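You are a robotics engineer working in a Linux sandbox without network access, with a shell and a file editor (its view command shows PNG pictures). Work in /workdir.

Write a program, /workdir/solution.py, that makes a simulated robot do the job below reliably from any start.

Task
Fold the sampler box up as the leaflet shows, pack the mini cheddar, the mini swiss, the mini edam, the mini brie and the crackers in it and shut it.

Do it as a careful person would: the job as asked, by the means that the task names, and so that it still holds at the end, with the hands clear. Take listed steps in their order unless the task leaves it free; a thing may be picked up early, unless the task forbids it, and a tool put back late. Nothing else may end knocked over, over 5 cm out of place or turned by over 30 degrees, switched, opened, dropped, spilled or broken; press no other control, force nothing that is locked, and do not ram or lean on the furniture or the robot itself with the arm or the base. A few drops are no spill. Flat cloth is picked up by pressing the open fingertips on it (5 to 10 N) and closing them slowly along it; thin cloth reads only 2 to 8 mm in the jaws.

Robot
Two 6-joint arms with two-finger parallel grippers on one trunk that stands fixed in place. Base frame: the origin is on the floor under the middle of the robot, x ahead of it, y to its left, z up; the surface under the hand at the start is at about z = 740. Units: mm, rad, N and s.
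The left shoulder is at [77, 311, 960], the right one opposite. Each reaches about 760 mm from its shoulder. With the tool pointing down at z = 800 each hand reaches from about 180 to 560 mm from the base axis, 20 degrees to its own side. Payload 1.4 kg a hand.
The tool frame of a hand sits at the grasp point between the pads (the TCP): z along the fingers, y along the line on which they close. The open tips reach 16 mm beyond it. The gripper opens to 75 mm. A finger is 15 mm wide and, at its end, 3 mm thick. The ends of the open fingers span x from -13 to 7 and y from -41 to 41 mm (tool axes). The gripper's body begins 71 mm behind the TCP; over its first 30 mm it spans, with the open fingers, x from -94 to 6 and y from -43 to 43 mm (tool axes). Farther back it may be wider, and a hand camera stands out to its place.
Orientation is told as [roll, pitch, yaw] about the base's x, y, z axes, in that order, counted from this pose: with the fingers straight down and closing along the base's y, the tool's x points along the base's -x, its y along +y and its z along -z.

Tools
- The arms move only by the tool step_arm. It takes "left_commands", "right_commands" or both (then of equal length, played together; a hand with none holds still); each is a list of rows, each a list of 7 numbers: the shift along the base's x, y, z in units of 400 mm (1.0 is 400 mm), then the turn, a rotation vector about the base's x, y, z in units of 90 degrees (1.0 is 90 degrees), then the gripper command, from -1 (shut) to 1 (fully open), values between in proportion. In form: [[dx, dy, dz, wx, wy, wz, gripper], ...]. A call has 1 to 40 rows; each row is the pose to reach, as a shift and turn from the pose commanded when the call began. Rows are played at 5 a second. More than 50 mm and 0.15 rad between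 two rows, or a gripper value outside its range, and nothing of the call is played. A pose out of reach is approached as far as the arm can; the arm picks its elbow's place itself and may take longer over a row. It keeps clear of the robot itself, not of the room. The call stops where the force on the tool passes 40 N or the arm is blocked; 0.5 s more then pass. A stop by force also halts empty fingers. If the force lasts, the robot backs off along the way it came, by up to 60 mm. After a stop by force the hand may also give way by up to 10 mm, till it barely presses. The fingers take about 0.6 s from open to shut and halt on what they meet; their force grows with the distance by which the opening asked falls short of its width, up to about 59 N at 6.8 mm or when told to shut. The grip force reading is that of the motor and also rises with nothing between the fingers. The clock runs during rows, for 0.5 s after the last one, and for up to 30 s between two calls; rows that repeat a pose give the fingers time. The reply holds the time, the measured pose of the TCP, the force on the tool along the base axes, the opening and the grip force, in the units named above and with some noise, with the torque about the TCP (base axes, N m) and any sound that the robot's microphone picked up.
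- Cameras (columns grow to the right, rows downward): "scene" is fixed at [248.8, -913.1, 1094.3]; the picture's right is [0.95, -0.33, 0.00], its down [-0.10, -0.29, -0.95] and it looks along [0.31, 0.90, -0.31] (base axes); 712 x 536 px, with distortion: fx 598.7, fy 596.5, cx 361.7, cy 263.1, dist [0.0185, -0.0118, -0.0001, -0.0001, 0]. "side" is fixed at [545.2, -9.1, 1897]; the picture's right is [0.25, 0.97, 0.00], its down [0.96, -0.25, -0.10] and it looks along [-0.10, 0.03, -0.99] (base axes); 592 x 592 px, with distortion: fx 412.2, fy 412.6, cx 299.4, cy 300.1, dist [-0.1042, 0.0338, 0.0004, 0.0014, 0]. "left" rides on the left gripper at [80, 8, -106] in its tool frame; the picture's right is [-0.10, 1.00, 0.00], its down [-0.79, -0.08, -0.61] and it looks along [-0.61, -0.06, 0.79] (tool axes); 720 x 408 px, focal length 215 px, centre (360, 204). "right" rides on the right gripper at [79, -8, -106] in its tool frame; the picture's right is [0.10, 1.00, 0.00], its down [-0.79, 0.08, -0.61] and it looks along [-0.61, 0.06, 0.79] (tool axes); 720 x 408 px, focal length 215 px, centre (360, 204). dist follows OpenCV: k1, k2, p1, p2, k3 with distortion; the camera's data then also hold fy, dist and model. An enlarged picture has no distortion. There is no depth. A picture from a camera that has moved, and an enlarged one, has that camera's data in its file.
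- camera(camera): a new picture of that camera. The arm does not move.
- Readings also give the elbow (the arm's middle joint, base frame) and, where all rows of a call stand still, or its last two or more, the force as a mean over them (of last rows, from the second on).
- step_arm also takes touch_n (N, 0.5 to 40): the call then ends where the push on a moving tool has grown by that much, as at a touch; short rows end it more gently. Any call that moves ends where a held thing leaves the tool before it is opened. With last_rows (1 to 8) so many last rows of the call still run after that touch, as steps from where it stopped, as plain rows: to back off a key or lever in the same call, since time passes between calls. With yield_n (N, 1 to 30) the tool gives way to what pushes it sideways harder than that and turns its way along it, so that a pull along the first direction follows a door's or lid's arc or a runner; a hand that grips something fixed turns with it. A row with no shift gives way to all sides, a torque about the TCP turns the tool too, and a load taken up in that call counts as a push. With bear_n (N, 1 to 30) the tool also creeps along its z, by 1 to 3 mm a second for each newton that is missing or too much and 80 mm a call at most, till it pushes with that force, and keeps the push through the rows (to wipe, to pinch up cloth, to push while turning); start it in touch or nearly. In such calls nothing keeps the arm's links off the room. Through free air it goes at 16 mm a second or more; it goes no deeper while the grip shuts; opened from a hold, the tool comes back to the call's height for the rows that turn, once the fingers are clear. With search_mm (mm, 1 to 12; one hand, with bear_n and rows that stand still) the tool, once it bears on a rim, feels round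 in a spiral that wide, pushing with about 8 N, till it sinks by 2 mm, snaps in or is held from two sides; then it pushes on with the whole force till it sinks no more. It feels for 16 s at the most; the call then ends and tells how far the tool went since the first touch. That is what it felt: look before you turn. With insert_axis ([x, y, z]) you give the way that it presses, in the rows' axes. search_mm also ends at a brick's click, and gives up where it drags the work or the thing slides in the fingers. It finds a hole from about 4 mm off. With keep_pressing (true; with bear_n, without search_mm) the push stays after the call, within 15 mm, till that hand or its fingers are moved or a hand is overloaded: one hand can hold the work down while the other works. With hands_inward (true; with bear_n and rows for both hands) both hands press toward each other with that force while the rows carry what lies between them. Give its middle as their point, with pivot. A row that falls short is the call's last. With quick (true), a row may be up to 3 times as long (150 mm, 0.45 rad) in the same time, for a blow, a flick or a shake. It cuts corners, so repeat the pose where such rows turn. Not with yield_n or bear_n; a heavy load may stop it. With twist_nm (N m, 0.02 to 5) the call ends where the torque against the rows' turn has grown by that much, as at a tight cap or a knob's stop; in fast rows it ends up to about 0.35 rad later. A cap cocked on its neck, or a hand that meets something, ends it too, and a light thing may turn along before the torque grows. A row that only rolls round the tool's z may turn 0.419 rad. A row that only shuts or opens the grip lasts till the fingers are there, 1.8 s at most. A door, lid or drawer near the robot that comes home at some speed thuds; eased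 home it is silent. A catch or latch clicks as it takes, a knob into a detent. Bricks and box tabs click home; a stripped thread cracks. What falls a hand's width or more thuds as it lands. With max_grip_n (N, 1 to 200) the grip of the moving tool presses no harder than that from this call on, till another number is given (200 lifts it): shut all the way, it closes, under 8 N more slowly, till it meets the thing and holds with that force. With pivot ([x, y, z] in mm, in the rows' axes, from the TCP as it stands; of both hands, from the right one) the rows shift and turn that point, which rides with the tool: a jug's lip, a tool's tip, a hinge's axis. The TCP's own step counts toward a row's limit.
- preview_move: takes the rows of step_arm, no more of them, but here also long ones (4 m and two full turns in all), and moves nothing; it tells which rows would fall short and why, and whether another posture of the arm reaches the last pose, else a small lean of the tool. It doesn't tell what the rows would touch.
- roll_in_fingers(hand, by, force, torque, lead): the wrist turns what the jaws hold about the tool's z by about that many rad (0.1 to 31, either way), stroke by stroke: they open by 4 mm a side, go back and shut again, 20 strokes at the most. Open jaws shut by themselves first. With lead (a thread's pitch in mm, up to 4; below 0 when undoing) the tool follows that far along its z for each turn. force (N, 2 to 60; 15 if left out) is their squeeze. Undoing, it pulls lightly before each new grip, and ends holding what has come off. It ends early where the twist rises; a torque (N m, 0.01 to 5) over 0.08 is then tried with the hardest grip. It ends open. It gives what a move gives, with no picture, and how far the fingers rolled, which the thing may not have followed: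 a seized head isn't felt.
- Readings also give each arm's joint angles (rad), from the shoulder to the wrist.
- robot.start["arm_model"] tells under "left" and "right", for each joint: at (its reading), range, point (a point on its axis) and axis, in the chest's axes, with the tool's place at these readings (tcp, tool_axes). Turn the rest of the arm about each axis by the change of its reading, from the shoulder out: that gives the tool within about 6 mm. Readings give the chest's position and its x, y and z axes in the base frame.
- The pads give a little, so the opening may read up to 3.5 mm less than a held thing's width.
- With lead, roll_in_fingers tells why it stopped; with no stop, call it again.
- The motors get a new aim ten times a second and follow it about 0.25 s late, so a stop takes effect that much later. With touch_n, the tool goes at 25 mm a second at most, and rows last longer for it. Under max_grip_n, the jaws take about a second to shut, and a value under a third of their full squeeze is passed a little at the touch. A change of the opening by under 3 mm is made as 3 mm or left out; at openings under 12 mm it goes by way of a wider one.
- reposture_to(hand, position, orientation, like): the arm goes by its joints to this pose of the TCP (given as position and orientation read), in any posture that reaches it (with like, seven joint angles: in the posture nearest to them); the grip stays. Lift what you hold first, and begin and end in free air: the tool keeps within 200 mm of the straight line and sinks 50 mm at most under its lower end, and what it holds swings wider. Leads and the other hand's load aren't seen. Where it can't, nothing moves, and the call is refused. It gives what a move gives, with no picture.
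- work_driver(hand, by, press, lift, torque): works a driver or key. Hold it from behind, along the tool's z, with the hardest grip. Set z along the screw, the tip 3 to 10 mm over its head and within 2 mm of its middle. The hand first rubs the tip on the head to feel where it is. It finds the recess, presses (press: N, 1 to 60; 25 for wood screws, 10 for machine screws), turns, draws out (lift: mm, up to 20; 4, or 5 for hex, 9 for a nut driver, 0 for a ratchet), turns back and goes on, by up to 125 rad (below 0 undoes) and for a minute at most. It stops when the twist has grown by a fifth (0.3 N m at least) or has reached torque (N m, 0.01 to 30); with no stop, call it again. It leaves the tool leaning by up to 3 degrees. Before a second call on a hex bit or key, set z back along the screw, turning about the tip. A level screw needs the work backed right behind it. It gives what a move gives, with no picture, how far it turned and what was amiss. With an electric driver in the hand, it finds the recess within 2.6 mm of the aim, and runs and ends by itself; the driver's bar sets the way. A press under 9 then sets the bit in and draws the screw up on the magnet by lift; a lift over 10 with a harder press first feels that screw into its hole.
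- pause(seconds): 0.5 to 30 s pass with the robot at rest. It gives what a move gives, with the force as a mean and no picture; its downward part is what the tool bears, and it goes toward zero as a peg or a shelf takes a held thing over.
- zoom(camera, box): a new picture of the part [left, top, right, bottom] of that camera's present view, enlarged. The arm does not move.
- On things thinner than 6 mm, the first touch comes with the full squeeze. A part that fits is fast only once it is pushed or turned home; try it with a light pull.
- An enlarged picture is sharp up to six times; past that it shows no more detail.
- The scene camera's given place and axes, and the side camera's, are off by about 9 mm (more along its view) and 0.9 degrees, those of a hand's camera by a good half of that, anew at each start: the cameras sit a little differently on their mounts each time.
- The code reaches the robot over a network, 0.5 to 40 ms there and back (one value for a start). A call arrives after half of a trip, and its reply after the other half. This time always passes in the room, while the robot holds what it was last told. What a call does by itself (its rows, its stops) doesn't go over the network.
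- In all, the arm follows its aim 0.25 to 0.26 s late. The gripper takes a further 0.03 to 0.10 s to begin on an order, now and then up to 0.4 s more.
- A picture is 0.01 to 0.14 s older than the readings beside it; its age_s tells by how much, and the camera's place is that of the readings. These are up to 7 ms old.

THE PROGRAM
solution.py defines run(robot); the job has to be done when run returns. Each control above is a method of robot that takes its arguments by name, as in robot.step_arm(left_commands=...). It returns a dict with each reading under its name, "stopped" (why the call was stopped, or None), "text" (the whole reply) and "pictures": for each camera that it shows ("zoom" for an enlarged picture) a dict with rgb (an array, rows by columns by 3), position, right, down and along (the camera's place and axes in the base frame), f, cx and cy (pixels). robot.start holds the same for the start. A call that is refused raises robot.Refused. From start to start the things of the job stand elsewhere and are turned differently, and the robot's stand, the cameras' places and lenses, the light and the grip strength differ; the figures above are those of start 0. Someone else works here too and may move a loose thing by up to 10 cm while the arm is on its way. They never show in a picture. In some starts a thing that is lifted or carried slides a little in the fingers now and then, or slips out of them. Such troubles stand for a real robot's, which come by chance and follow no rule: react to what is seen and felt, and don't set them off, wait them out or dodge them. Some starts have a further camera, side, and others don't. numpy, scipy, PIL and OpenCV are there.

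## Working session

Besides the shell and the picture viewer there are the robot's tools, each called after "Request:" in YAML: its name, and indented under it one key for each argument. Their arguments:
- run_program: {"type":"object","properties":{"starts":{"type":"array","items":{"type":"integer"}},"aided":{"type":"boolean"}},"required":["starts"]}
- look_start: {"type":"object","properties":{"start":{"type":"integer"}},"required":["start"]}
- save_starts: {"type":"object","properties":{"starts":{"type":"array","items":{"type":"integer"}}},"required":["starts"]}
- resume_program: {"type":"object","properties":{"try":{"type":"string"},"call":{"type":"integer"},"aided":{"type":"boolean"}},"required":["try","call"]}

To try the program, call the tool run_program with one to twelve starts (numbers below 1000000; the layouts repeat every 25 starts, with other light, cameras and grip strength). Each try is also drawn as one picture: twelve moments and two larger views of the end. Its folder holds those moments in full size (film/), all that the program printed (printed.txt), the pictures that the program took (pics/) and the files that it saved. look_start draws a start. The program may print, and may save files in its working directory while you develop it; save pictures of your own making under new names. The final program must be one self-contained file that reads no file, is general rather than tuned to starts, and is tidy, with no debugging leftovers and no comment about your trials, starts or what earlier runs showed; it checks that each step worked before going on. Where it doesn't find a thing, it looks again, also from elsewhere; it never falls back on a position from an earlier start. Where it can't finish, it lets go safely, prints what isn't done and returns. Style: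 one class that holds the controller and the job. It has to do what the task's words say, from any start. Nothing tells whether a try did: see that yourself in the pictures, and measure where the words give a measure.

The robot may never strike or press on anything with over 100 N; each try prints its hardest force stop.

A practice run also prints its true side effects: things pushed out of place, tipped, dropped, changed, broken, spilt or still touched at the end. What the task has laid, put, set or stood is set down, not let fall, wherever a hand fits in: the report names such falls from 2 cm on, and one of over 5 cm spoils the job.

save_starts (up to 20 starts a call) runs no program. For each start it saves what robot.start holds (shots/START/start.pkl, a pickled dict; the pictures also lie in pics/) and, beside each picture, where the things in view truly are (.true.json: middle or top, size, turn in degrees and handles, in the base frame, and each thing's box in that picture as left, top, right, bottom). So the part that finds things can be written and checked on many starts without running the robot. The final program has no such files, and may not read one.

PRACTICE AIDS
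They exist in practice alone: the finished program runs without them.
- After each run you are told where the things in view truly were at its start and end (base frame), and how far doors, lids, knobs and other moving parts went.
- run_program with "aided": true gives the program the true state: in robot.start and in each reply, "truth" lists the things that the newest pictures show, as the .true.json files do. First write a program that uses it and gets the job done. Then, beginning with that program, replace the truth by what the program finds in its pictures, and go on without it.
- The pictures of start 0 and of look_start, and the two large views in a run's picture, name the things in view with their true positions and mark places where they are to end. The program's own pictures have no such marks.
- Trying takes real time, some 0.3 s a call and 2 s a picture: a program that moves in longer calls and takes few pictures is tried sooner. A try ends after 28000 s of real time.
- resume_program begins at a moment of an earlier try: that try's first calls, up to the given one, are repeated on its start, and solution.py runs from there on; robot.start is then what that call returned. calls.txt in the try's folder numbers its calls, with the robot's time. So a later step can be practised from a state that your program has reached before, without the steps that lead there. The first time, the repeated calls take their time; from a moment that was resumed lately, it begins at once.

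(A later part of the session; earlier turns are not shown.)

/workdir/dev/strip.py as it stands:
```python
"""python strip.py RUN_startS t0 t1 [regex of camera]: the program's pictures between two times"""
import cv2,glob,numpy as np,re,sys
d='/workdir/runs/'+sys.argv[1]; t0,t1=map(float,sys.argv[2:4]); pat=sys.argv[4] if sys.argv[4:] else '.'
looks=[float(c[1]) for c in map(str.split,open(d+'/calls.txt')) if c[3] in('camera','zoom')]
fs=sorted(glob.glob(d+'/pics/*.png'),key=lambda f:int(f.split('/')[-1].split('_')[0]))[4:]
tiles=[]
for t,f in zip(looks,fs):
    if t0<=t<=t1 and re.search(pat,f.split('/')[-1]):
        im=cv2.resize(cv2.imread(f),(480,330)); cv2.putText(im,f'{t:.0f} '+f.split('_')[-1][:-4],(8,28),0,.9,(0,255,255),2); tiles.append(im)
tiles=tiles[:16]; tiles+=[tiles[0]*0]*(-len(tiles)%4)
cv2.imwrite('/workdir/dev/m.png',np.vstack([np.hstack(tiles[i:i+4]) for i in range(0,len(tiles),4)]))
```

```bash
cd /workdir; sed -n 381,433p src/strokes.py; cat src/planner.py
```

```text
    def supposing(self, **fields):
        """A copy of the present knowledge with something changed, to plan with."""
        other = copy(self)
        vars(other).update(fields)
        return other

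    # ---- strokes on the goods

    def grasp_options(self, h, name, places, grips=None, keep=40):
        """The open hand comes down on an item at one of the places; in the box it has less room to spare."""
        item, inside = self.items[name], any(map(self.is_inside, places))
        floor, height, spare, margin = (CARD, 75, 8, -3) if inside else (0, 60, 24, 1)
        if grips is None:
            grips = {grip: 0.015 * abs(grip[1]) for grip in product(FLIPS, (-30, -15, 0, 12, 23, 33, 41, 48), item.skews)}

        def family(place, grip):
            (axes, origin), (flip, pitch, skew) = frame_at(place), grip.T[..., None]
            R, corner = hand_axes(axes[..., 1], 0, pitch, flip, skew), low_corner(pitch)
            point = origin + apply(axes, vec(item.grip, -0.1 * skew, floor + 5)) + R[..., 0] * (corner + 2) + R[..., 2] * LEVEL * 7 / cos(pitch)
            down = key(point, R, item.width + spare, step=10, touch=(corner, 0))
            return [raised(down, height), raised(down, item.height + 6, step=14), down]

        return self.options(h, family, {"place": places, "grip": grips}, ("base",), blocks=self.obstacles(name, margin), keep=keep)

    def graspable(self, h, name, places, grips=None):
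        return {tuple(o.pick["place"]) for o in self.grasp_options(h, name, places, grips, keep=1000) if o.margin > 1}

    def plan_move(self, name, places):
        """The best grasp and set-down, by either hand, that bring an item to one of the places ({place: cost})."""
        plans = []
        for h in HANDS:
            picks = {tuple(o.pick["grip"]): o for o in self.grasp_options(h, name, {tuple(self.items[name].place): 0})}
            for put in self.grasp_options(h, name, places, {grip: o.cost - merit(min(o.margin, 1)) for grip, o in picks.items()}):
                pick = picks[tuple(put.pick["grip"])]
                plans.append(plan_of([pick, put], min(pick.margin, put.margin), pick.cost + places[tuple(put.pick["place"])]))
        return best_plan(plans)

    def fetch_options(self, h, name, goals):
        """The fingertips on an item's top slide it to one of the goals ({place: cost}); the hand leans only the way that they close."""
        item = self.items[name]
        axes, origin = frame_at(item.place)
        top = origin + axes[:, 0] * item.grip / 3 + UP * item.height
        inward = unit((self.arms[h].points[0] - top) * LEVEL)

        def family(goal, hand):
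            R, way = hand_axes(inward, hand[:, :1]) @ turn(UP * rad(hand[:, 1:])), frame_at(goal)[1] - origin
            near, last = key(top + 10 * UP, R, 0, step=12), key(top + way, R, 0)
            slide = [key(top + way * u, R, 0, 2 * (u > 0) * unit(way) - 5 * UP, 9) for u in np.linspace(0, 1, 4)]
            return [raised(near, 45, 15 * inward), near, key(top, R, 0, step=4), *slide, last, raised(last, 50)]

        hands = {(tilt, spin): 0.02 * abs(tilt - 12) for tilt in (0, 12, 25, 35, 45, 55, 62, 69) for spin in range(0, 360, 45)
                 if tilt * abs(sin(spin)) < 19}
        return self.options(h, family, {"goal": goals, "hand": hands}, blocks=self.obstacles(name))
from rig import *


class Planner(Rig):
    # ---- planning

    def frames(self, **angles):
        return panel_frames(self.place, {**self.angles, **angles})

    def spot(self, name, x, y, z=0.0, **angles):
        R, t = self.frames(**angles)[name]
        return t + apply(R, vec(x, y, z))

    def outward(self, name):
        """The way out from a panel's crease when it lies flat."""
        return frame_at(self.place)[0] @ PANELS[name].out

    def obstacles(self, but=None, margin=1.0):
        buts = (but, self.carrying and self.carrying.name)
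        return self.furniture + [block for name, item in self.items.items() if name not in buts for block in item_blocks(item, margin)]

    def is_inside(self, place):
        return self.latched and np.abs(seen_from(self.place, place)[:2]).max() < 95

    def options(self, h, family, choices, touched=(), pressed=(), blocks=None, keep=40, leeway=7, need=4):
        """The best strokes of a family, over all combinations of its choices ({name: {value: cost}}).

        The fingertips may meet the touched panels, and the whole hand the pressed ones."""
        index = np.indices([len(values) for values in choices.values()]).reshape(len(choices), -1)
        if not index.size:
            return []
        picks = {name: np.reshape(list(values), (len(values), -1))[i].astype(float) for (name, values), i in zip(choices.items(), index)}
        costs = sum(np.array(list(values.values()))[i] for values, i in zip(choices.values(), index))
        for old in self.shunned:
            if old.hand == h and old.pick.keys() == picks.keys():
                costs = costs + 1.5 * np.mean([(values == old.pick[name]).all(1) for name, values in picks.items()], 0) ** 2
        keys, arm = family(**picks), self.arms[h]

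        def gathered(name, *shape):
            return np.stack([np.broadcast_to(getattr(k, name), (len(costs), *shape)) for k in keys], 1)

        R, gap = gathered("R", 3, 3), gathered("gap", 1)
        p = gathered("tip", 3) - apply(R, gathered("offset", 3))
        q, room = inverse(arm, p, R)
        leads = push_offsets(arm, q, gathered("push", 6))
        sent, costs = q + leads - arm.offset, costs + 2 * np.abs(leads).max((1, 2))
        smooth = np.abs(np.diff(q, axis=1)).max((1, 2)) < 1
        margin = np.where(smooth, np.minimum(room, joint_room(arm, sent) + 0.05).min(1) / 0.12, -1)
        live = np.flatnonzero(margin > 0)
        live = live[np.argsort(costs[live] - merit(margin[live]))][:6 * keep]
        if not len(live):
            return []
        room = np.minimum(*(chest_room(arm_balls(self.nominal[h], c[live])).min(1) for c in (sent, q - arm.offset))) * need / 22
        blocks = self.obstacles() if blocks is None else blocks
        for i, k in enumerate(keys):
            centres, radii = hand_balls(p[live, i], R[live, i], gap[live, i])
            room = np.minimum(room, (centres[..., 2] - radii - TABLE)[:, ~IS_TIP].min(1))
            low, high = centres.min(0) - radii[:, None] - 10, centres.max(0) + radii[:, None] + 10
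            panels = [(panel_block(name, frame), name in touched)
                      for name, frame in self.frames(**key_row(k, live).angles).items() if name not in pressed]
            for block, touch in panels + [(block, False) for block in blocks]:
                middle, size = np.atleast_2d(block[1]), np.abs(block[0]) @ block[2]
                near = ((low < (middle + size).max(0)) & (high > (middle - size).min(0))).all(1) & ~(IS_TIP & touch)
                if near.any():
                    room = np.minimum(room, block_room(block, centres[:, near], radii[near]).min(1) + leeway * touch)
        margin[live] = np.minimum(margin[live], room / need)
        return [SimpleNamespace(hand=h, keys=[key_row(k, i) for k in keys], q=q[i], sent=sent[i], margin=margin[i], cost=costs[i],
                                pick={name: values[i].squeeze()[()] for name, values in picks.items()})
                for i in live[np.argsort(costs[live] - merit(margin[live]))][:keep] if margin[i] > 0]

    def swept(self, keys):
        """Blocks that fill the room which the panels pass through during a stroke."""
        last, blocks = self.frames(), []
        for k in keys:
            for name, frame in self.frames(**k.angles).items():
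                if np.abs(frame[0] - last[name][0]).max() > 0.15:
                    R, middle, half = panel_block(name, frame)
                    blocks.append((R, middle, half + 4))
                    last[name] = frame
        return blocks

    def best_pair(self, movers, holders, cost=None, during=slice(None), held=-1):
        """The stroke and the other hand's hold that go best together."""
        best = plan_of()
        if not movers or not holders:
            return best
        models = {"q": self.arms, "sent": self.nominal}
        balls = {name: arm_balls(arms[holders[0].hand], np.array([getattr(o, name)[held] for o in holders])) for name, arms in models.items()}
        for mover in movers:
            margin = np.minimum(mover.margin, [o.margin for o in holders])
            costs = mover.cost + np.array([o.cost + (cost(mover, o) if cost else 0) for o in holders])
            live = np.flatnonzero(merit(margin) - costs > best.score)
            if len(live):
                for name, spare in (("q", 0), ("sent", 25)):
                    q, (centres, radii) = getattr(mover, name)[during], balls[name]
                    some = q[np.linspace(0, len(q) - 1, 5).astype(int)]
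                    room = apart(arm_balls(models[name][mover.hand], some), (centres[live, None], radii)).min(1)
                    margin[live] = np.minimum(margin[live], (room - spare) / 22)
                i = live[(merit(margin) - costs)[live].argmax()]
                best = best_plan([best, plan_of([mover, holders[i]], margin[i], costs[i])])
        return best

    def transit_room(self, h, q, gap, berth=0.0):
        """Free room of postures (..., 6) from the table, the chest, the other arm and, beyond a berth, the box and other things."""
        arm, other = self.arms[h], OTHER[h]
        links, (p, R) = arm_balls(arm, q), forward(arm, q)[:2]
        centres, radii = hand_balls(p, R, gap)
        centres, radii = np.concatenate([centres, links[0][..., 3:13, :]], -2), np.r_[radii, links[1][3:13] - 12]
        if self.carrying:
            load = p[..., None, :] + self.carrying.corners @ np.swapaxes(R, -1, -2)
            centres, radii = np.concatenate([centres, load], -2), np.r_[radii, np.full(load.shape[-2], 3)]
        room = np.minimum((centres[..., 2] - radii).min(-1) - TABLE - 10, chest_room(links) + 18)
        for posture, spare in ((self.joints(other), 0), (self.command[other] + self.arms[other].offset, 25)):
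            room = np.minimum(room, apart(links, arm_balls(self.arms[other], posture)) - spare)
        berth = np.broadcast_to(berth, room.shape)
        for block in self.obstacles() + [panel_block(name, frame) for name, frame in self.frames().items()]:
            low = (centres[..., 2] - radii).min(-1) < block[1][2] + np.abs(block[0][2]) @ block[2] + 25 + berth
            room[low] = np.minimum(room[low], block_room(block, centres[low], radii).min(-1) - berth[low])
        return room

    def way_to(self, h, goal, gap):
        """Joint angles that lead to a posture through free air, round about where the straight way is too tight."""
        start, limits = self.joints(h), self.arms[h].range
        u = np.linspace(0, 1, 12)[:, None]
        ends = self.transit_room(h, np.array([start, goal]), gap)
        need = np.minimum(25, np.minimum(ends[0] - 3 + np.linspace(0, 120, 24), ends[1] - 3 + np.linspace(120, 0, 24)))
        best = (-np.inf, None)
        for scatter in (0, 0.15, 0.3, 0.5, 0.8):
            count = 40 if scatter else 1
            drift = self.chance.normal(0, scatter, (count, 6)) + scatter * np.array([0, -0.8, 0.5, 0, 0, 0])
            vias = np.clip(start + self.chance.uniform(0.2, 0.8, (count, 1)) * (goal - start) + drift, limits[:, 0] + 0.1, limits[:, 1] - 0.1)
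            ways = np.concatenate([start + u * (vias[:, None] - start), vias[:, None] + u * (goal - vias[:, None])], 1)
            score = np.minimum((self.transit_room(h, ways, gap) - need).min(1), 0) - norm(drift)
            best = max(best, (score.max(), vias[score.argmax()]), key=lambda b: b[0])
            if best[0] > -2.5:
                break
        return np.vstack([self.joint_line(h, start, best[1]), self.joint_line(h, best[1], goal)])

    def low_way_to(self, h, goal, gap):
        """Joint angles that carry an item to a posture as low as the things in between allow, so that it could not fall far."""
        arm, start = self.arms[h], self.joints(h)
        index, heights = np.arange(4 + int(1.5 * len(self.joint_line(h, start, goal)))), np.arange(45, 300, 15)
        u = index[:, None] / index[-1]
        p, R = forward(arm, start + u * (goal - start))[:2]
        best = (np.inf, None)
        for bulge in (0, 50, 100, 150):
            ground = (p + bulge * np.sin(np.pi * u) * unit((p - arm.points[0]) * LEVEL)) * LEVEL
            q = inverse(arm, ground + (TABLE + heights[:, None, None]) * UP, R)[0].clip(*(arm.range + [0.08, -0.08]).T)
            from_ends = np.minimum(norm(ground - ground[0]), norm(ground - ground[-1]))
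            free = self.transit_room(h, q, gap, np.minimum(self.berth, from_ends / 4)) > 12
            levels = (free.argmax(0) - 2 * np.maximum(np.abs(index - index[:, None]) - 1, 0)).max(1)
            if free[levels, index].all() and np.abs(np.diff(q[levels, index], axis=0)).max() < 0.4:
                best = min(best, (levels.mean() + bulge / 100, q[levels, index]), key=lambda b: b[0])
        if best[1] is None:
            return self.way_to(h, goal, gap)
        return np.vstack([self.joint_line(h, start, best[1][0]), best[1][1:], self.joint_line(h, best[1][-1], goal)])

    def travel(self, h, goal, gap=None, hold=0):
        gap, self.arms[h].stand = self.opening[h] if gap is None else gap, self.stands[h]
        path = (self.low_way_to if self.carrying else self.way_to)(h, goal, max(gap, self.opening[h]))
        self.pushes[h], self.trim[h] = np.zeros(6), np.zeros(6)
        self.play({h: (self.commands_for(h, path), gap)}, hold)
        if hold:
            self.learn(h, self.read_joints(h) - (goal - path[-min(len(path), 4)]), unloaded=True)

    def parked(self, h):
        """A posture beside the work, from which the hand's camera sees it and which hides it from no other."""
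        side = np.sign(self.arms[h].points[0][1])
        return inverse(self.nominal[h], vec(280, 390 * side, TABLE + 280), hand_axes(ACROSS, 7 * side, 33, skew=-18 * side))[0]

    def is_parked(self, h, slack=0.08):
        return np.abs(self.joints(h) - self.parked(h)).max() < slack

    def stand_by(self, *hands):
        for h in hands or HANDS:
            if not self.is_parked(h):
                self.travel(h, self.parked(h), hold=1)
            if h in self.adrift and not hands:
                self.anchor(h, self.command[h])

    def escape(self, h):
        """Where no planned way is accepted: go up as far as the arm will, and on by a way of the robot's own."""
        rise = min(TABLE + 220 - self.read_pose(h)[0][2], 160)
        if rise > 0:
            self.call("step_arm", **{h + "_commands": [[0, 0, rise * u / 400, 0, 0, 0, self.opening[h] / 37.5 - 1] for u in np.linspace(0.1, 1, 10)]})
        self.command[h], self.pushes[h], self.trim[h] = self.read_joints(h), np.zeros(6), np.zeros(6)
        self.anchor(h, self.parked(h))

    def withdraw(self, h, *shifts, gap=None):
        """Take the push off a hand and move it straight by the shifts."""
        p, R = self.pose(h)
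        self.trim[h] = np.zeros(6)
        here = key(p + R[:, 2] * TIP, R, self.opening[h], step=14)
        opened = changed(here, opening=here.gap if gap is None else gap)
        self.follow({h: [here]}, 1)
        self.follow({h: [opened] * (1 if gap is None else 3) + [raised(opened, 0, shift) for shift in np.cumsum(shifts, 0)]})
```

```bash
cd /workdir; grep -n "^def \|^[A-Z_]* = " src/vision.py | tail -32; sed -n '/^# An item is one of/,$p' src/vision.py; sed -n '/^def item_evidence/,/^# An item is one/p' src/vision.py; python dev/strip.py 134_start625 1466 1530 'scene|left|right'
```

```text
210:def panel_marks(name, step=7.0):
226:MARKS = {name: panel_marks(name) for name in PANELS}
227:BOUNDS = np.array([[panel.outline.min(0) + 1, panel.outline.max(0) - 1] for panel in PANELS.values()])
228:ENTRIES = ["x", "y", "yaw", *(name for name in CREASES if name != "top")]
229:RANGES = {**dict.fromkeys(EARS, (-60, 126, 3)), **dict.fromkeys((*SIDES, *WINGS, "flap"), (0, 126, 3)),
233:def state_of(place, angles):
237:def meaning(state):
244:def frames_of(states):
250:def outline_of(name, frame):
254:def silhouette(view, frames):
262:def cover_score(views, images, frames, names, stride=1):
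274:def rims_of(frames, names, stride=1):
280:def in_sight(views, frames, points):
294:def rim_score(views, blur, frames, names, stride=1):
301:def rim_match(view, edges, points, directions):
312:def scan(state, choices, rate, pull=0.0):
322:def around(state, count, **steps):
327:def find_place(views, state, steps):
336:def find_angles(views, state, names):
348:def correct_aim(view, state, reach=rad(0.6)):
359:def fit_to_box(view, state, pivot, chance):
379:def track_box(views, state):
399:def item_marks(shape, spacing=4.0):
410:SHAPES = {name: [changed(shape, name=name, marks=item_marks(shape), odds=odds) for shape, odds in ((flat, 0), (on_edge(flat), -0.1))]
414:def hidden_by(view, balls, blocks):
427:def item_evidence(view, frames, hidden):
445:def item_score(views, item, places, stride=1):
454:def clutter(views, name, place):
460:def fit_item(views, item, most=180):
471:def fit_shapes(views, name, place):
475:def item_peaks(views, name, low, high, count=2, cell=6.0):
487:def locate_items(views, known, packed, table):
# An item is one of its shapes with a place; its odds count toward its score.
SHAPES = {name: [changed(shape, name=name, marks=item_marks(shape), odds=odds) for shape, odds in ((flat, 0), (on_edge(flat), -0.1))]
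          for name, flat in ITEMS.items()}


def hidden_by(view, balls, blocks):
    """The pixels that balls and blocks cover."""
    mask = np.zeros(view.card.shape, np.uint8)
    for centre, radius in zip(*balls):
        depth = (centre - view.pose[1]) @ view.pose[0][:, 2]
        if depth > 3 * radius:
            cv2.circle(mask, project(view.picture, view.pose, centre).astype(int).tolist(), int(view.picture["f"] * radius / depth), 1, -1)
    for axes, middle, half in blocks:
        corners = project(view.picture, view.pose, middle + np.array(list(product((-1, 1), repeat=3))) * half @ axes.T)
        cv2.fillConvexPoly(mask, cv2.convexHull(np.clip(corners, -9000, 9000).astype(np.int32)), 1)
    return mask


def item_evidence(view, frames, hidden):
    """For each item, how much each pixel speaks for it: its own colours do, and those of the table and the box's floor against."""
    warm, sallow, total = view.warm, view.sallow, view.total
    walls = silhouette(view, {name: frame for name, frame in frames.items() if frame[0][2, 2] < 0.97 or frame[1][2] > TABLE + 9})
    plain = cv2.dilate(silhouette(view, frames), np.ones((5, 5), np.uint8)) * ramp(np.hypot(warm - 0.065, sallow - 0.088), 0.05, 0.03) * ramp(total, 520, 480)
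    shaded = walls * ramp(total, 360, 300) * ramp(sallow, 0.04, 0.06)
    card = np.maximum(plain, shaded)
    golden, lemon = ramp(sallow, 0.11, 0.14) * ramp(total, 60, 110) * (1 - shaded), ramp(sallow - 1.9 * warm, -0.02, 0.02)
    own = {"crackers": ramp(sallow, -0.06, -0.09), "edam": ramp(warm, 0.11, 0.16) * ramp(sallow, 0.035, 0.015),
           "brie": ramp(sallow, -0.005, -0.02) * ramp(sallow, -0.08, -0.06) * ramp(total, 280, 360) * ramp(warm, 0.03, 0),
           "swiss": golden * lemon, "cheddar": golden * (1 - lemon)}
    lit = np.maximum(ramp(total, 150, 240), ramp(np.hypot(warm, sallow), 0.06, 0.1) * ramp(total, 40, 70))
    thing = 0.6 * lit * (1 - view.table) * (1 - card) * (1 - hidden) - 0.8 * (view.table + card * (1 - walls))
    colours = sum(own.values())
    alike = {"swiss": own["cheddar"], "cheddar": own["swiss"], "crackers": own["brie"] + golden}
    return {name: (thing + 0.6 * (1 - hidden) * (2 * mine - colours + 0.7 * alike.get(name, 0))).astype(np.float32) for name, mine in own.items()}


def item_score(views, item, places, stride=1):
    """For each place, the evidence within the item's outline, summed over the views."""
    (axes, origin), (points, normals) = frame_at(places), item.marks
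    axes, origin = axes.astype(np.float32).transpose(0, 2, 1), origin.astype(np.float32)[:, None]
    points, normals = points[::stride] @ axes + origin, normals[::stride] @ axes
    return stride * sum(view.weight * (probe(view, view.goods[item.name], points) * np.maximum(dot(normals, unit(view.pose[1] - origin))[..., 0], 0)).sum(1)
                        for view in views)


def clutter(views, name, place):
    """How much of the same evidence there is round about a place, apart from what lies in the box."""
    ring = frame_at(place)[1] + turn(np.linspace(0, 2 * np.pi, 40)[:, None] * UP)[None] @ vec(70, 0, ITEM_HEIGHT / 2)
    return sum(view.weight * (np.maximum(probe(view, view.goods[name], ring), 0) * (1 - probe(view, view.box, ring))).mean() for view in views)


def fit_item(views, item, most=180):
    """The item at its best place nearby, turned by about most degrees at the most, with its score."""
    place = item.place
    for step, turns, stride in ((6, range(-most, most + 1, 15), 5), (3, range(-12, 13, 4), 2), (1, range(-4, 5, 2), 1)):
        shifts = step * np.arange(-2, 3)
        places = place + np.array(list(product(shifts, shifts, rad(turns))))
        scores = item_score(views, item, places, stride)
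        place = places[scores.argmax()]
    return changed(item, place=place, score=scores.max() - 2 * clutter(views, item.name, place) + item.odds)


def fit_shapes(views, name, place):
    return max((fit_item(views, changed(shape, place=place)) for shape in SHAPES[name]), key=lambda item: item.score)


def item_peaks(views, name, low, high, count=2, cell=6.0):
    """The likeliest spots for an item between two corners."""
    xs, ys = (np.arange(a, b, cell) for a, b in zip(low, high))
    ground = np.stack(np.broadcast_arrays(xs[:, None], ys[None], TABLE + 0.75 * ITEM_HEIGHT), -1)
    votes = sum(view.weight * np.maximum(probe(view, view.goods[name], ground), -0.3) for view in views).astype(np.float32)
    votes = cv2.blur(votes, (7, 7)) - 1.5 * cv2.blur(np.maximum(votes, 0), (25, 25))
    for _ in range(count):
        i, j = np.unravel_index(votes.argmax(), votes.shape)
        cv2.circle(votes, (int(j), int(i)), int(45 / cell), -9.0, -1)
        yield np.array([xs[i], ys[j], 0.0])


def locate_items(views, known, packed, table):
    """The items that the views show. Known ones rather stay as they are, above all where hidden, and no two can be at one place."""
    spots, choices = [], []
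    for spot in (spot for name in ITEMS for spot in item_peaks(views, name, table[0] + 15, table[1] - 15)):
        spots += [spot] * all(norm(spot - other) > 13 for other in spots)
    for name in ITEMS:
        fits, others = [], spots
        if name in known:
            old, near = known[name], fit_item(views, known[name], 0)
            fits = [(near if near.score > 0.5 else changed(near, place=old.place), 0.8 if name in packed else 0.25),
                    (fit_shapes(views, name, old.place), 0)]
            others = [spot for spot in spots if near.score < 0.4 * len(views) and norm(spot[:2] - old.place[:2]) > 15]
        fits += sorted(((fit_shapes(views, name, spot), -0.5) for spot in others), key=lambda fit: -fit[0].score)[:3]
        choices.append([fit for fit in fits if fit[0].score + fit[1] > 0] + [(None, 0)])

    def worth(fits):
        clashes = sum(norm(a.place[:2] - b.place[:2]) < 24 for (a, _), (b, _) in combinations(fits, 2) if a and b)
        return sum(item.score + odds for item, odds in fits if item) - 9 * clashes

    return {item.name: item for item, _ in max(product(*choices), key=worth) if item}
def item_evidence(view, frames, hidden):
    """For each item, how much each pixel speaks for it: its own colours do, and those of the table and the box's floor against."""
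    warm, sallow, total = view.warm, view.sallow, view.total
    walls = silhouette(view, {name: frame for name, frame in frames.items() if frame[0][2, 2] < 0.97 or frame[1][2] > TABLE + 9})
    plain = cv2.dilate(silhouette(view, frames), np.ones((5, 5), np.uint8)) * ramp(np.hypot(warm - 0.065, sallow - 0.088), 0.05, 0.03) * ramp(total, 520, 480)
    shaded = walls * ramp(total, 360, 300) * ramp(sallow, 0.04, 0.06)
    card = np.maximum(plain, shaded)
    golden, lemon = ramp(sallow, 0.11, 0.14) * ramp(total, 60, 110) * (1 - shaded), ramp(sallow - 1.9 * warm, -0.02, 0.02)
    own = {"crackers": ramp(sallow, -0.06, -0.09), "edam": ramp(warm, 0.11, 0.16) * ramp(sallow, 0.035, 0.015),
           "brie": ramp(sallow, -0.005, -0.02) * ramp(sallow, -0.08, -0.06) * ramp(total, 280, 360) * ramp(warm, 0.03, 0),
           "swiss": golden * lemon, "cheddar": golden * (1 - lemon)}
    lit = np.maximum(ramp(total, 150, 240), ramp(np.hypot(warm, sallow), 0.06, 0.1) * ramp(total, 40, 70))
    thing = 0.6 * lit * (1 - view.table) * (1 - card) * (1 - hidden) - 0.8 * (view.table + card * (1 - walls))
    colours = sum(own.values())
    alike = {"swiss": own["cheddar"], "cheddar": own["swiss"], "crackers": own["brie"] + golden}
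    return {name: (thing + 0.6 * (1 - hidden) * (2 * mine - colours + 0.7 * alike.get(name, 0))).astype(np.float32) for name, mine in own.items()}


def item_score(views, item, places, stride=1):
    """For each place, the evidence within the item's outline, summed over the views."""
    (axes, origin), (points, normals) = frame_at(places), item.marks
    axes, origin = axes.astype(np.float32).transpose(0, 2, 1), origin.astype(np.float32)[:, None]
    points, normals = points[::stride] @ axes + origin, normals[::stride] @ axes
    return stride * sum(view.weight * (probe(view, view.goods[item.name], points) * np.maximum(dot(normals, unit(view.pose[1] - origin))[..., 0], 0)).sum(1)
                        for view in views)


def clutter(views, name, place):
    """How much of the same evidence there is round about a place, apart from what lies in the box."""
    ring = frame_at(place)[1] + turn(np.linspace(0, 2 * np.pi, 40)[:, None] * UP)[None] @ vec(70, 0, ITEM_HEIGHT / 2)
    return sum(view.weight * (np.maximum(probe(view, view.goods[name], ring), 0) * (1 - probe(view, view.box, ring))).mean() for view in views)


def fit_item(views, item, most=180):
    """The item at its best place nearby, turned by about most degrees at the most, with its score."""
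    place = item.place
    for step, turns, stride in ((6, range(-most, most + 1, 15), 5), (3, range(-12, 13, 4), 2), (1, range(-4, 5, 2), 1)):
        shifts = step * np.arange(-2, 3)
        places = place + np.array(list(product(shifts, shifts, rad(turns))))
        scores = item_score(views, item, places, stride)
        place = places[scores.argmax()]
    return changed(item, place=place, score=scores.max() - 2 * clutter(views, item.name, place) + item.odds)


def fit_shapes(views, name, place):
    return max((fit_item(views, changed(shape, place=place)) for shape in SHAPES[name]), key=lambda item: item.score)


def item_peaks(views, name, low, high, count=2, cell=6.0):
    """The likeliest spots for an item between two corners."""
    xs, ys = (np.arange(a, b, cell) for a, b in zip(low, high))
    ground = np.stack(np.broadcast_arrays(xs[:, None], ys[None], TABLE + 0.75 * ITEM_HEIGHT), -1)
    votes = sum(view.weight * np.maximum(probe(view, view.goods[name], ground), -0.3) for view in views).astype(np.float32)
    votes = cv2.blur(votes, (7, 7)) - 1.5 * cv2.blur(np.maximum(votes, 0), (25, 25))
    for _ in range(count):
        i, j = np.unravel_index(votes.argmax(), votes.shape)
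        cv2.circle(votes, (int(j), int(i)), int(45 / cell), -9.0, -1)
        yield np.array([xs[i], ys[j], 0.0])


def locate_items(views, known, packed, table):
    """The items that the views show. Known ones rather stay as they are, above all where hidden, and no two can be at one place."""
    spots, choices = [], []
    for spot in (spot for name in ITEMS for spot in item_peaks(views, name, table[0] + 15, table[1] - 15)):
        spots += [spot] * all(norm(spot - other) > 13 for other in spots)
    for name in ITEMS:
        fits, others = [], spots
        if name in known:
            old, near = known[name], fit_item(views, known[name], 0)
            fits = [(near if near.score > 0.5 else changed(near, place=old.place), 0.8 if name in packed else 0.25),
                    (fit_shapes(views, name, old.place), 0)]
            others = [spot for spot in spots if near.score < 0.4 * len(views) and norm(spot[:2] - old.place[:2]) > 15]
        fits += sorted(((fit_shapes(views, name, spot), -0.5) for spot in others), key=lambda fit: -fit[0].score)[:3]
        choices.append([fit for fit in fits if fit[0].score + fit[1] > 0] + [(None, 0)])

    def worth(fits):
        clashes = sum(norm(a.place[:2] - b.place[:2]) < 24 for (a, _), (b, _) in combinations(fits, 2) if a and b)
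        return sum(item.score + odds for item, odds in fits if item) - 9 * clashes

    return {item.name: item for item, _ in max(product(*choices), key=worth) if item}
```

View /workdir/dev/m.png

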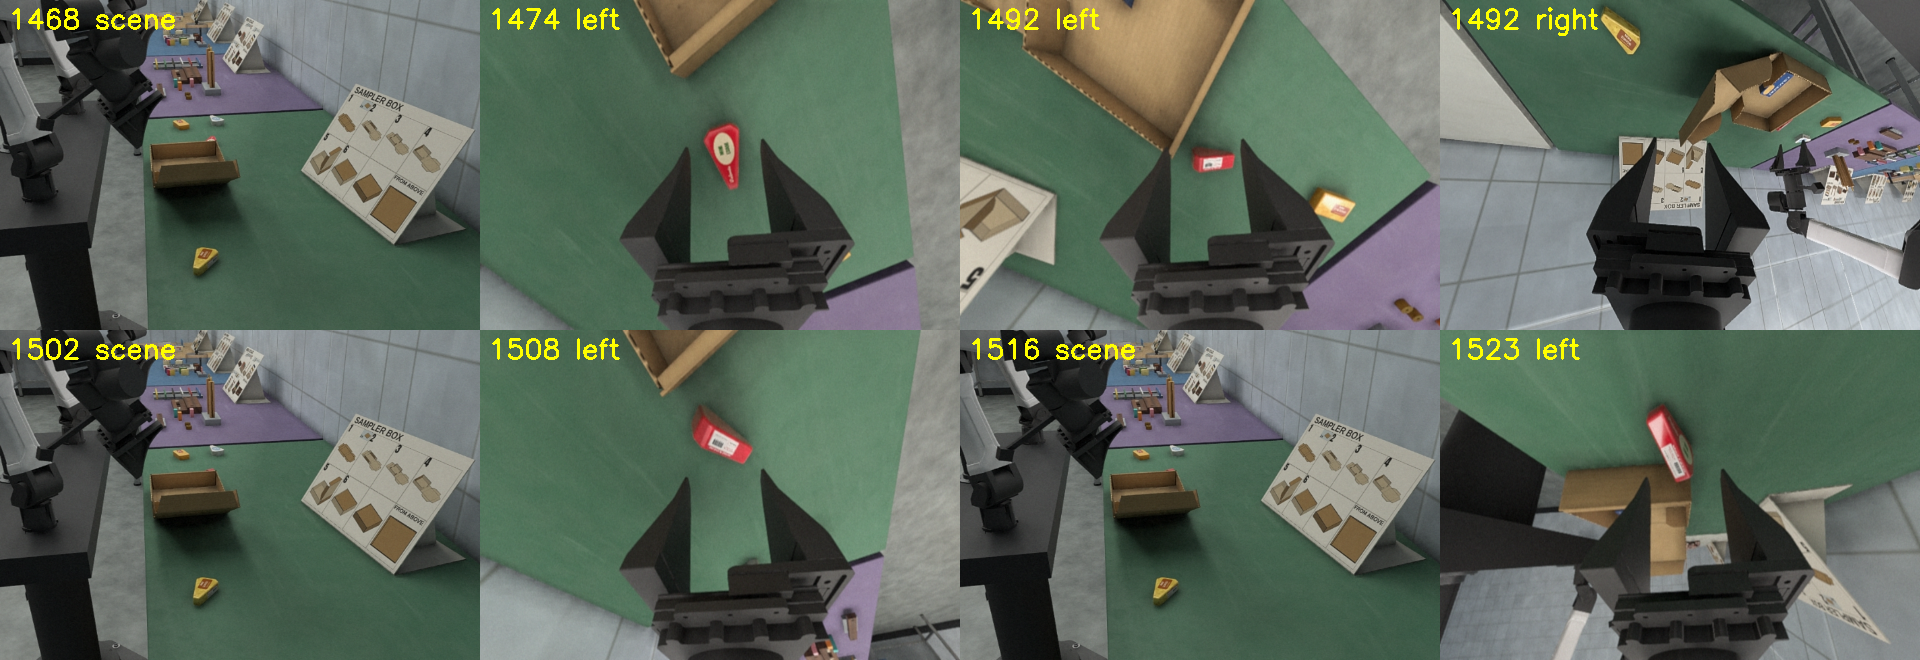

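```bash
cd /workdir/dev; cat ob.py; ls *.py | tr '\n' ' '; grep -l "locate_items" *.py
```

```text
"""python ob.py RUN n [cams] : the pictures of the first observation after call n"""
from data import *
run,n=sys.argv[1],int(sys.argv[2]); cams=sys.argv[3].split(',') if len(sys.argv)>3 else ['scene','side','left','right']
r=next(r for r in dataset(run) if r['kind']=='observe' and r['shots'][0]['n']>n)
sheet([pic(s)['rgb'] for s in r['shots'][-4:] if s['cam'] in cams],2,640)
band.py build.py cf.py cf2.py ck.py core.py crop.py d2.py d3.py data.py dry.py e1.py ed.py el.py el2.py el3.py el4.py errmodel.py errmodel2.py exp.py f2.py f3.py f4.py fallback_131.py feas.py final_133.py final_candidate.py geo.py gp.py handfit.py hf.py ident.py ig.py itm0.py itm1.py itm2.py itm3.py itm4.py iv.py jc.py job.py lab.py lay.py lib.py mem.py mklab.py model.py montage.py mv.py ob.py ov.py pack.py park.py pic.py plan.py rect.py sh.py sm.py strip.py t1.py t2.py t3.py t4.py t5.py t6.py t7.py t8.py t_c.py t_cal.py t_col.py t_col2.py t_col3.py t_core.py t_e.py t_edge.py t_first.py t_g10.py t_g4.py t_g5.py t_g6.py t_g7.py t_g8.py t_g9.py t_guard.py t_guard2.py t_guard3.py t_h.py t_p.py t_plan.py t_r.py t_r2.py t_r3.py t_r4.py t_s.py t_sl.py t_tips.py t_tr.py t_w.py tb.py tips.py tk.py tk2.py tk3.py tl.py truths.py vision.py why.py x_grip.py x_grip2.py x_grip3.py x_grip4.py x_grip5.py x_grip6.py x_grip7.py fallback_131.py
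final_133.py
final_candidate.py
ig.py
itm3.py
itm4.py
```

```bash
cd /workdir/dev; cat data.py; cat ig.py
```

```text
"""Recorded observations with their pictures."""
from lab import *
import json,functools
@functools.lru_cache(None)
def dataset(run):
    d=f'/workdir/runs/{run}' if '/' not in run else run
    fs=sorted(glob.glob(d+'/pics/*.json'),key=lambda f:int(os.path.basename(f).split('_')[0])); fs=[f for f in fs if 'true' not in f and not os.path.basename(f).startswith('000')]
    metas=[json.load(open(f)) for f in fs]; R=records(d+'/obs.pkl'); j=0
    for r in R:
        for s in r['shots']:
            m=s['meta']
            k=next((k for k in range(j,len(fs)) if all(np.allclose(metas[k][q],m[q],atol=.06) for q in('f','cx','cy','position')) and abs(metas[k].get('age_s',0)-m.get('age_s',0))<.0011),None)
            s['file']=None if k is None else fs[k][:-4]+'png'
            if k is not None: j=k+1
    return R
def pic(s): return {**s['meta'],'rgb':(cv2.imread(s['file'])[...,::-1]*s.get('gains',1.)).clip(0,255).astype(np.uint8)}
def sheet(ims,cols,w,path='m.png'):
    ims=[cv2.resize(i,(w,int(w*i.shape[0]/i.shape[1])),interpolation=cv2.INTER_AREA) for i in ims]; rows=[]
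    for a in range(0,len(ims),cols):
        row=ims[a:a+cols]; h=max(i.shape[0] for i in row); row=[np.pad(i,((0,h-i.shape[0]),(0,0),(0,0))) for i in row]+[np.zeros((h,w,3),np.uint8)]*(cols-len(row)); rows.append(np.hstack(row))
    cv2.imwrite('/workdir/dev/'+path,np.vstack(rows)[...,::-1])
def wire(s,place,angles,colour=(255,0,255),im=None,items={}):
    p=pic(s); im=p['rgb'] if im is None else im
    for n,(R,t) in panel_frames(place,angles).items():
        o=PANELS[n].outline; uv=project(p,s['pose'],t+np.c_[o,0*o[:,0]]@R.T)-.5
        cv2.polylines(im,[np.round(uv*16).astype(np.int32)],True,colour,1,cv2.LINE_AA,4)
    for it in items.values():
        uv=project(p,s['pose'],item_corners(it,it.place))-.5
        cv2.polylines(im,[cv2.convexHull(np.round(uv*16).astype(np.int32))],True,colour,1,cv2.LINE_AA,4)
    return im
"""Item finder on recorded goods/confirm records: python ig.py RUN_startS [from n]"""
from data import *
def views_of(r,weights=None):
    out=[]; fr=panel_frames(r['place'],r['angles'])
    for i,s in enumerate(r['shots']):
        if not s['file']: continue
        p=pic(s); p['rgb']=p['rgb'].astype(np.float32); v=study(p,s['pose'],norm(s['pose'][1]-frame_at(r['place'])[1]))
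        balls=[r['hands'][k] if h==s['cam'] else r['balls'][k] for k,h in enumerate(HANDS)]
        hid=hidden_by(v,[np.concatenate(x) for x in zip(*balls)],r['furniture'])
        w=1. if r['kind']=='confirm' or s['cam'] not in HANDS else .4
        out.append(SimpleNamespace(picture=p,pose=s['pose'],goods=item_evidence(v,fr,hid),box=silhouette(v,fr),weight=w,shot=s))
    return out
def tilts(r): return {n.split()[-1]:t.get('tilt',0) for n,t in r['raw'].items() if n.split()[-1] in ITEMS and 'goal' not in n}
def err(n,it,p):
    k=len(ITEMS[n].turns); e=it.place-p; e[2]=np.degrees(wrapped(k*e[2])/k); return e
if __name__=='__main__':
  for run in sys.argv[1:]:
    R=dataset(run); print('==',run); G=[r for r in R if r['kind']=='goods']; last=None
    for r in R:
        if not r['truth'] or not r['shots']: continue
        T,tl=r['truth'][2],tilts(r); n0=r['shots'][0]['n']
        if r['kind']=='goods':
            sig=tuple(np.round(np.concatenate([T[n] for n in sorted(T)])/3)) if T else None
            if sig==last: continue
            last=sig; r=dict(r,shots=[s for s in r['shots'] if s['n']<n0+6][:6])
            known=fat(r['old']); packed=[n for n,i in known.items() if r['angles']['front']>80 and np.abs(seen_from(r['place'],i.place)[:2]).max()<88]
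            F=locate_items(views_of(r),known,packed,r['table']); out=[]
            for n in ITEMS:
                if n not in F: out.append(f'{n} LOST'); continue
                if n in T:
                    e=err(n,F[n],T[n])
                    if norm(e[:2])>6 or abs(e[2])>9 or tl[n]>10 or F[n].height>23 or F[n].score<.8 and n not in packed: out.append(f"{n} {e} s{F[n].score:.1f} tilt {tl[n]:.0f} {'EDGE' if F[n].height>23 else ''}{'P' if n in packed else ''}")
            if out: print(n0,' | '.join(out))
        elif r['kind']=='confirm' and r['item']:
            n=r['item']; old=fat(r['items'])[n]; V=views_of(r)
            if not V: continue
            near,best=fit_item(V,old,0),fit_shapes(V,n,old.place); moved=near.score<max(.25,best.score-.15) or norm((near.place-old.place)[:2])>14
            e=err(n,old,T[n]) if n in T else np.zeros(3); really=norm(e[:2])>14 or abs(e[2])>16 or 10<tl.get(n,0)<170
            if moved!=really or really: print(n0,'confirm',n,'moved' if moved else 'ok','REALLY' if really else 'not really',f'{near.score:.2f} {best.score:.2f}',e,err(n,near,T[n]) if n in T else '','tilt',tl.get(n))
```

```bash
cd /workdir; cmp solution.py dev/final_133.py && echo same; wc -l solution.py src/*.py; ls -d src*
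```

```text
same
  2561 solution.py
   457 src/geometry.py
   540 src/job.py
   196 src/planner.py
   225 src/rig.py
   203 src/sight.py
   433 src/strokes.py
   506 src/vision.py
  5121 total
src
src_093
src_095
src_098
src_104
src_105
src_111
src_118
src_124
src_131
```

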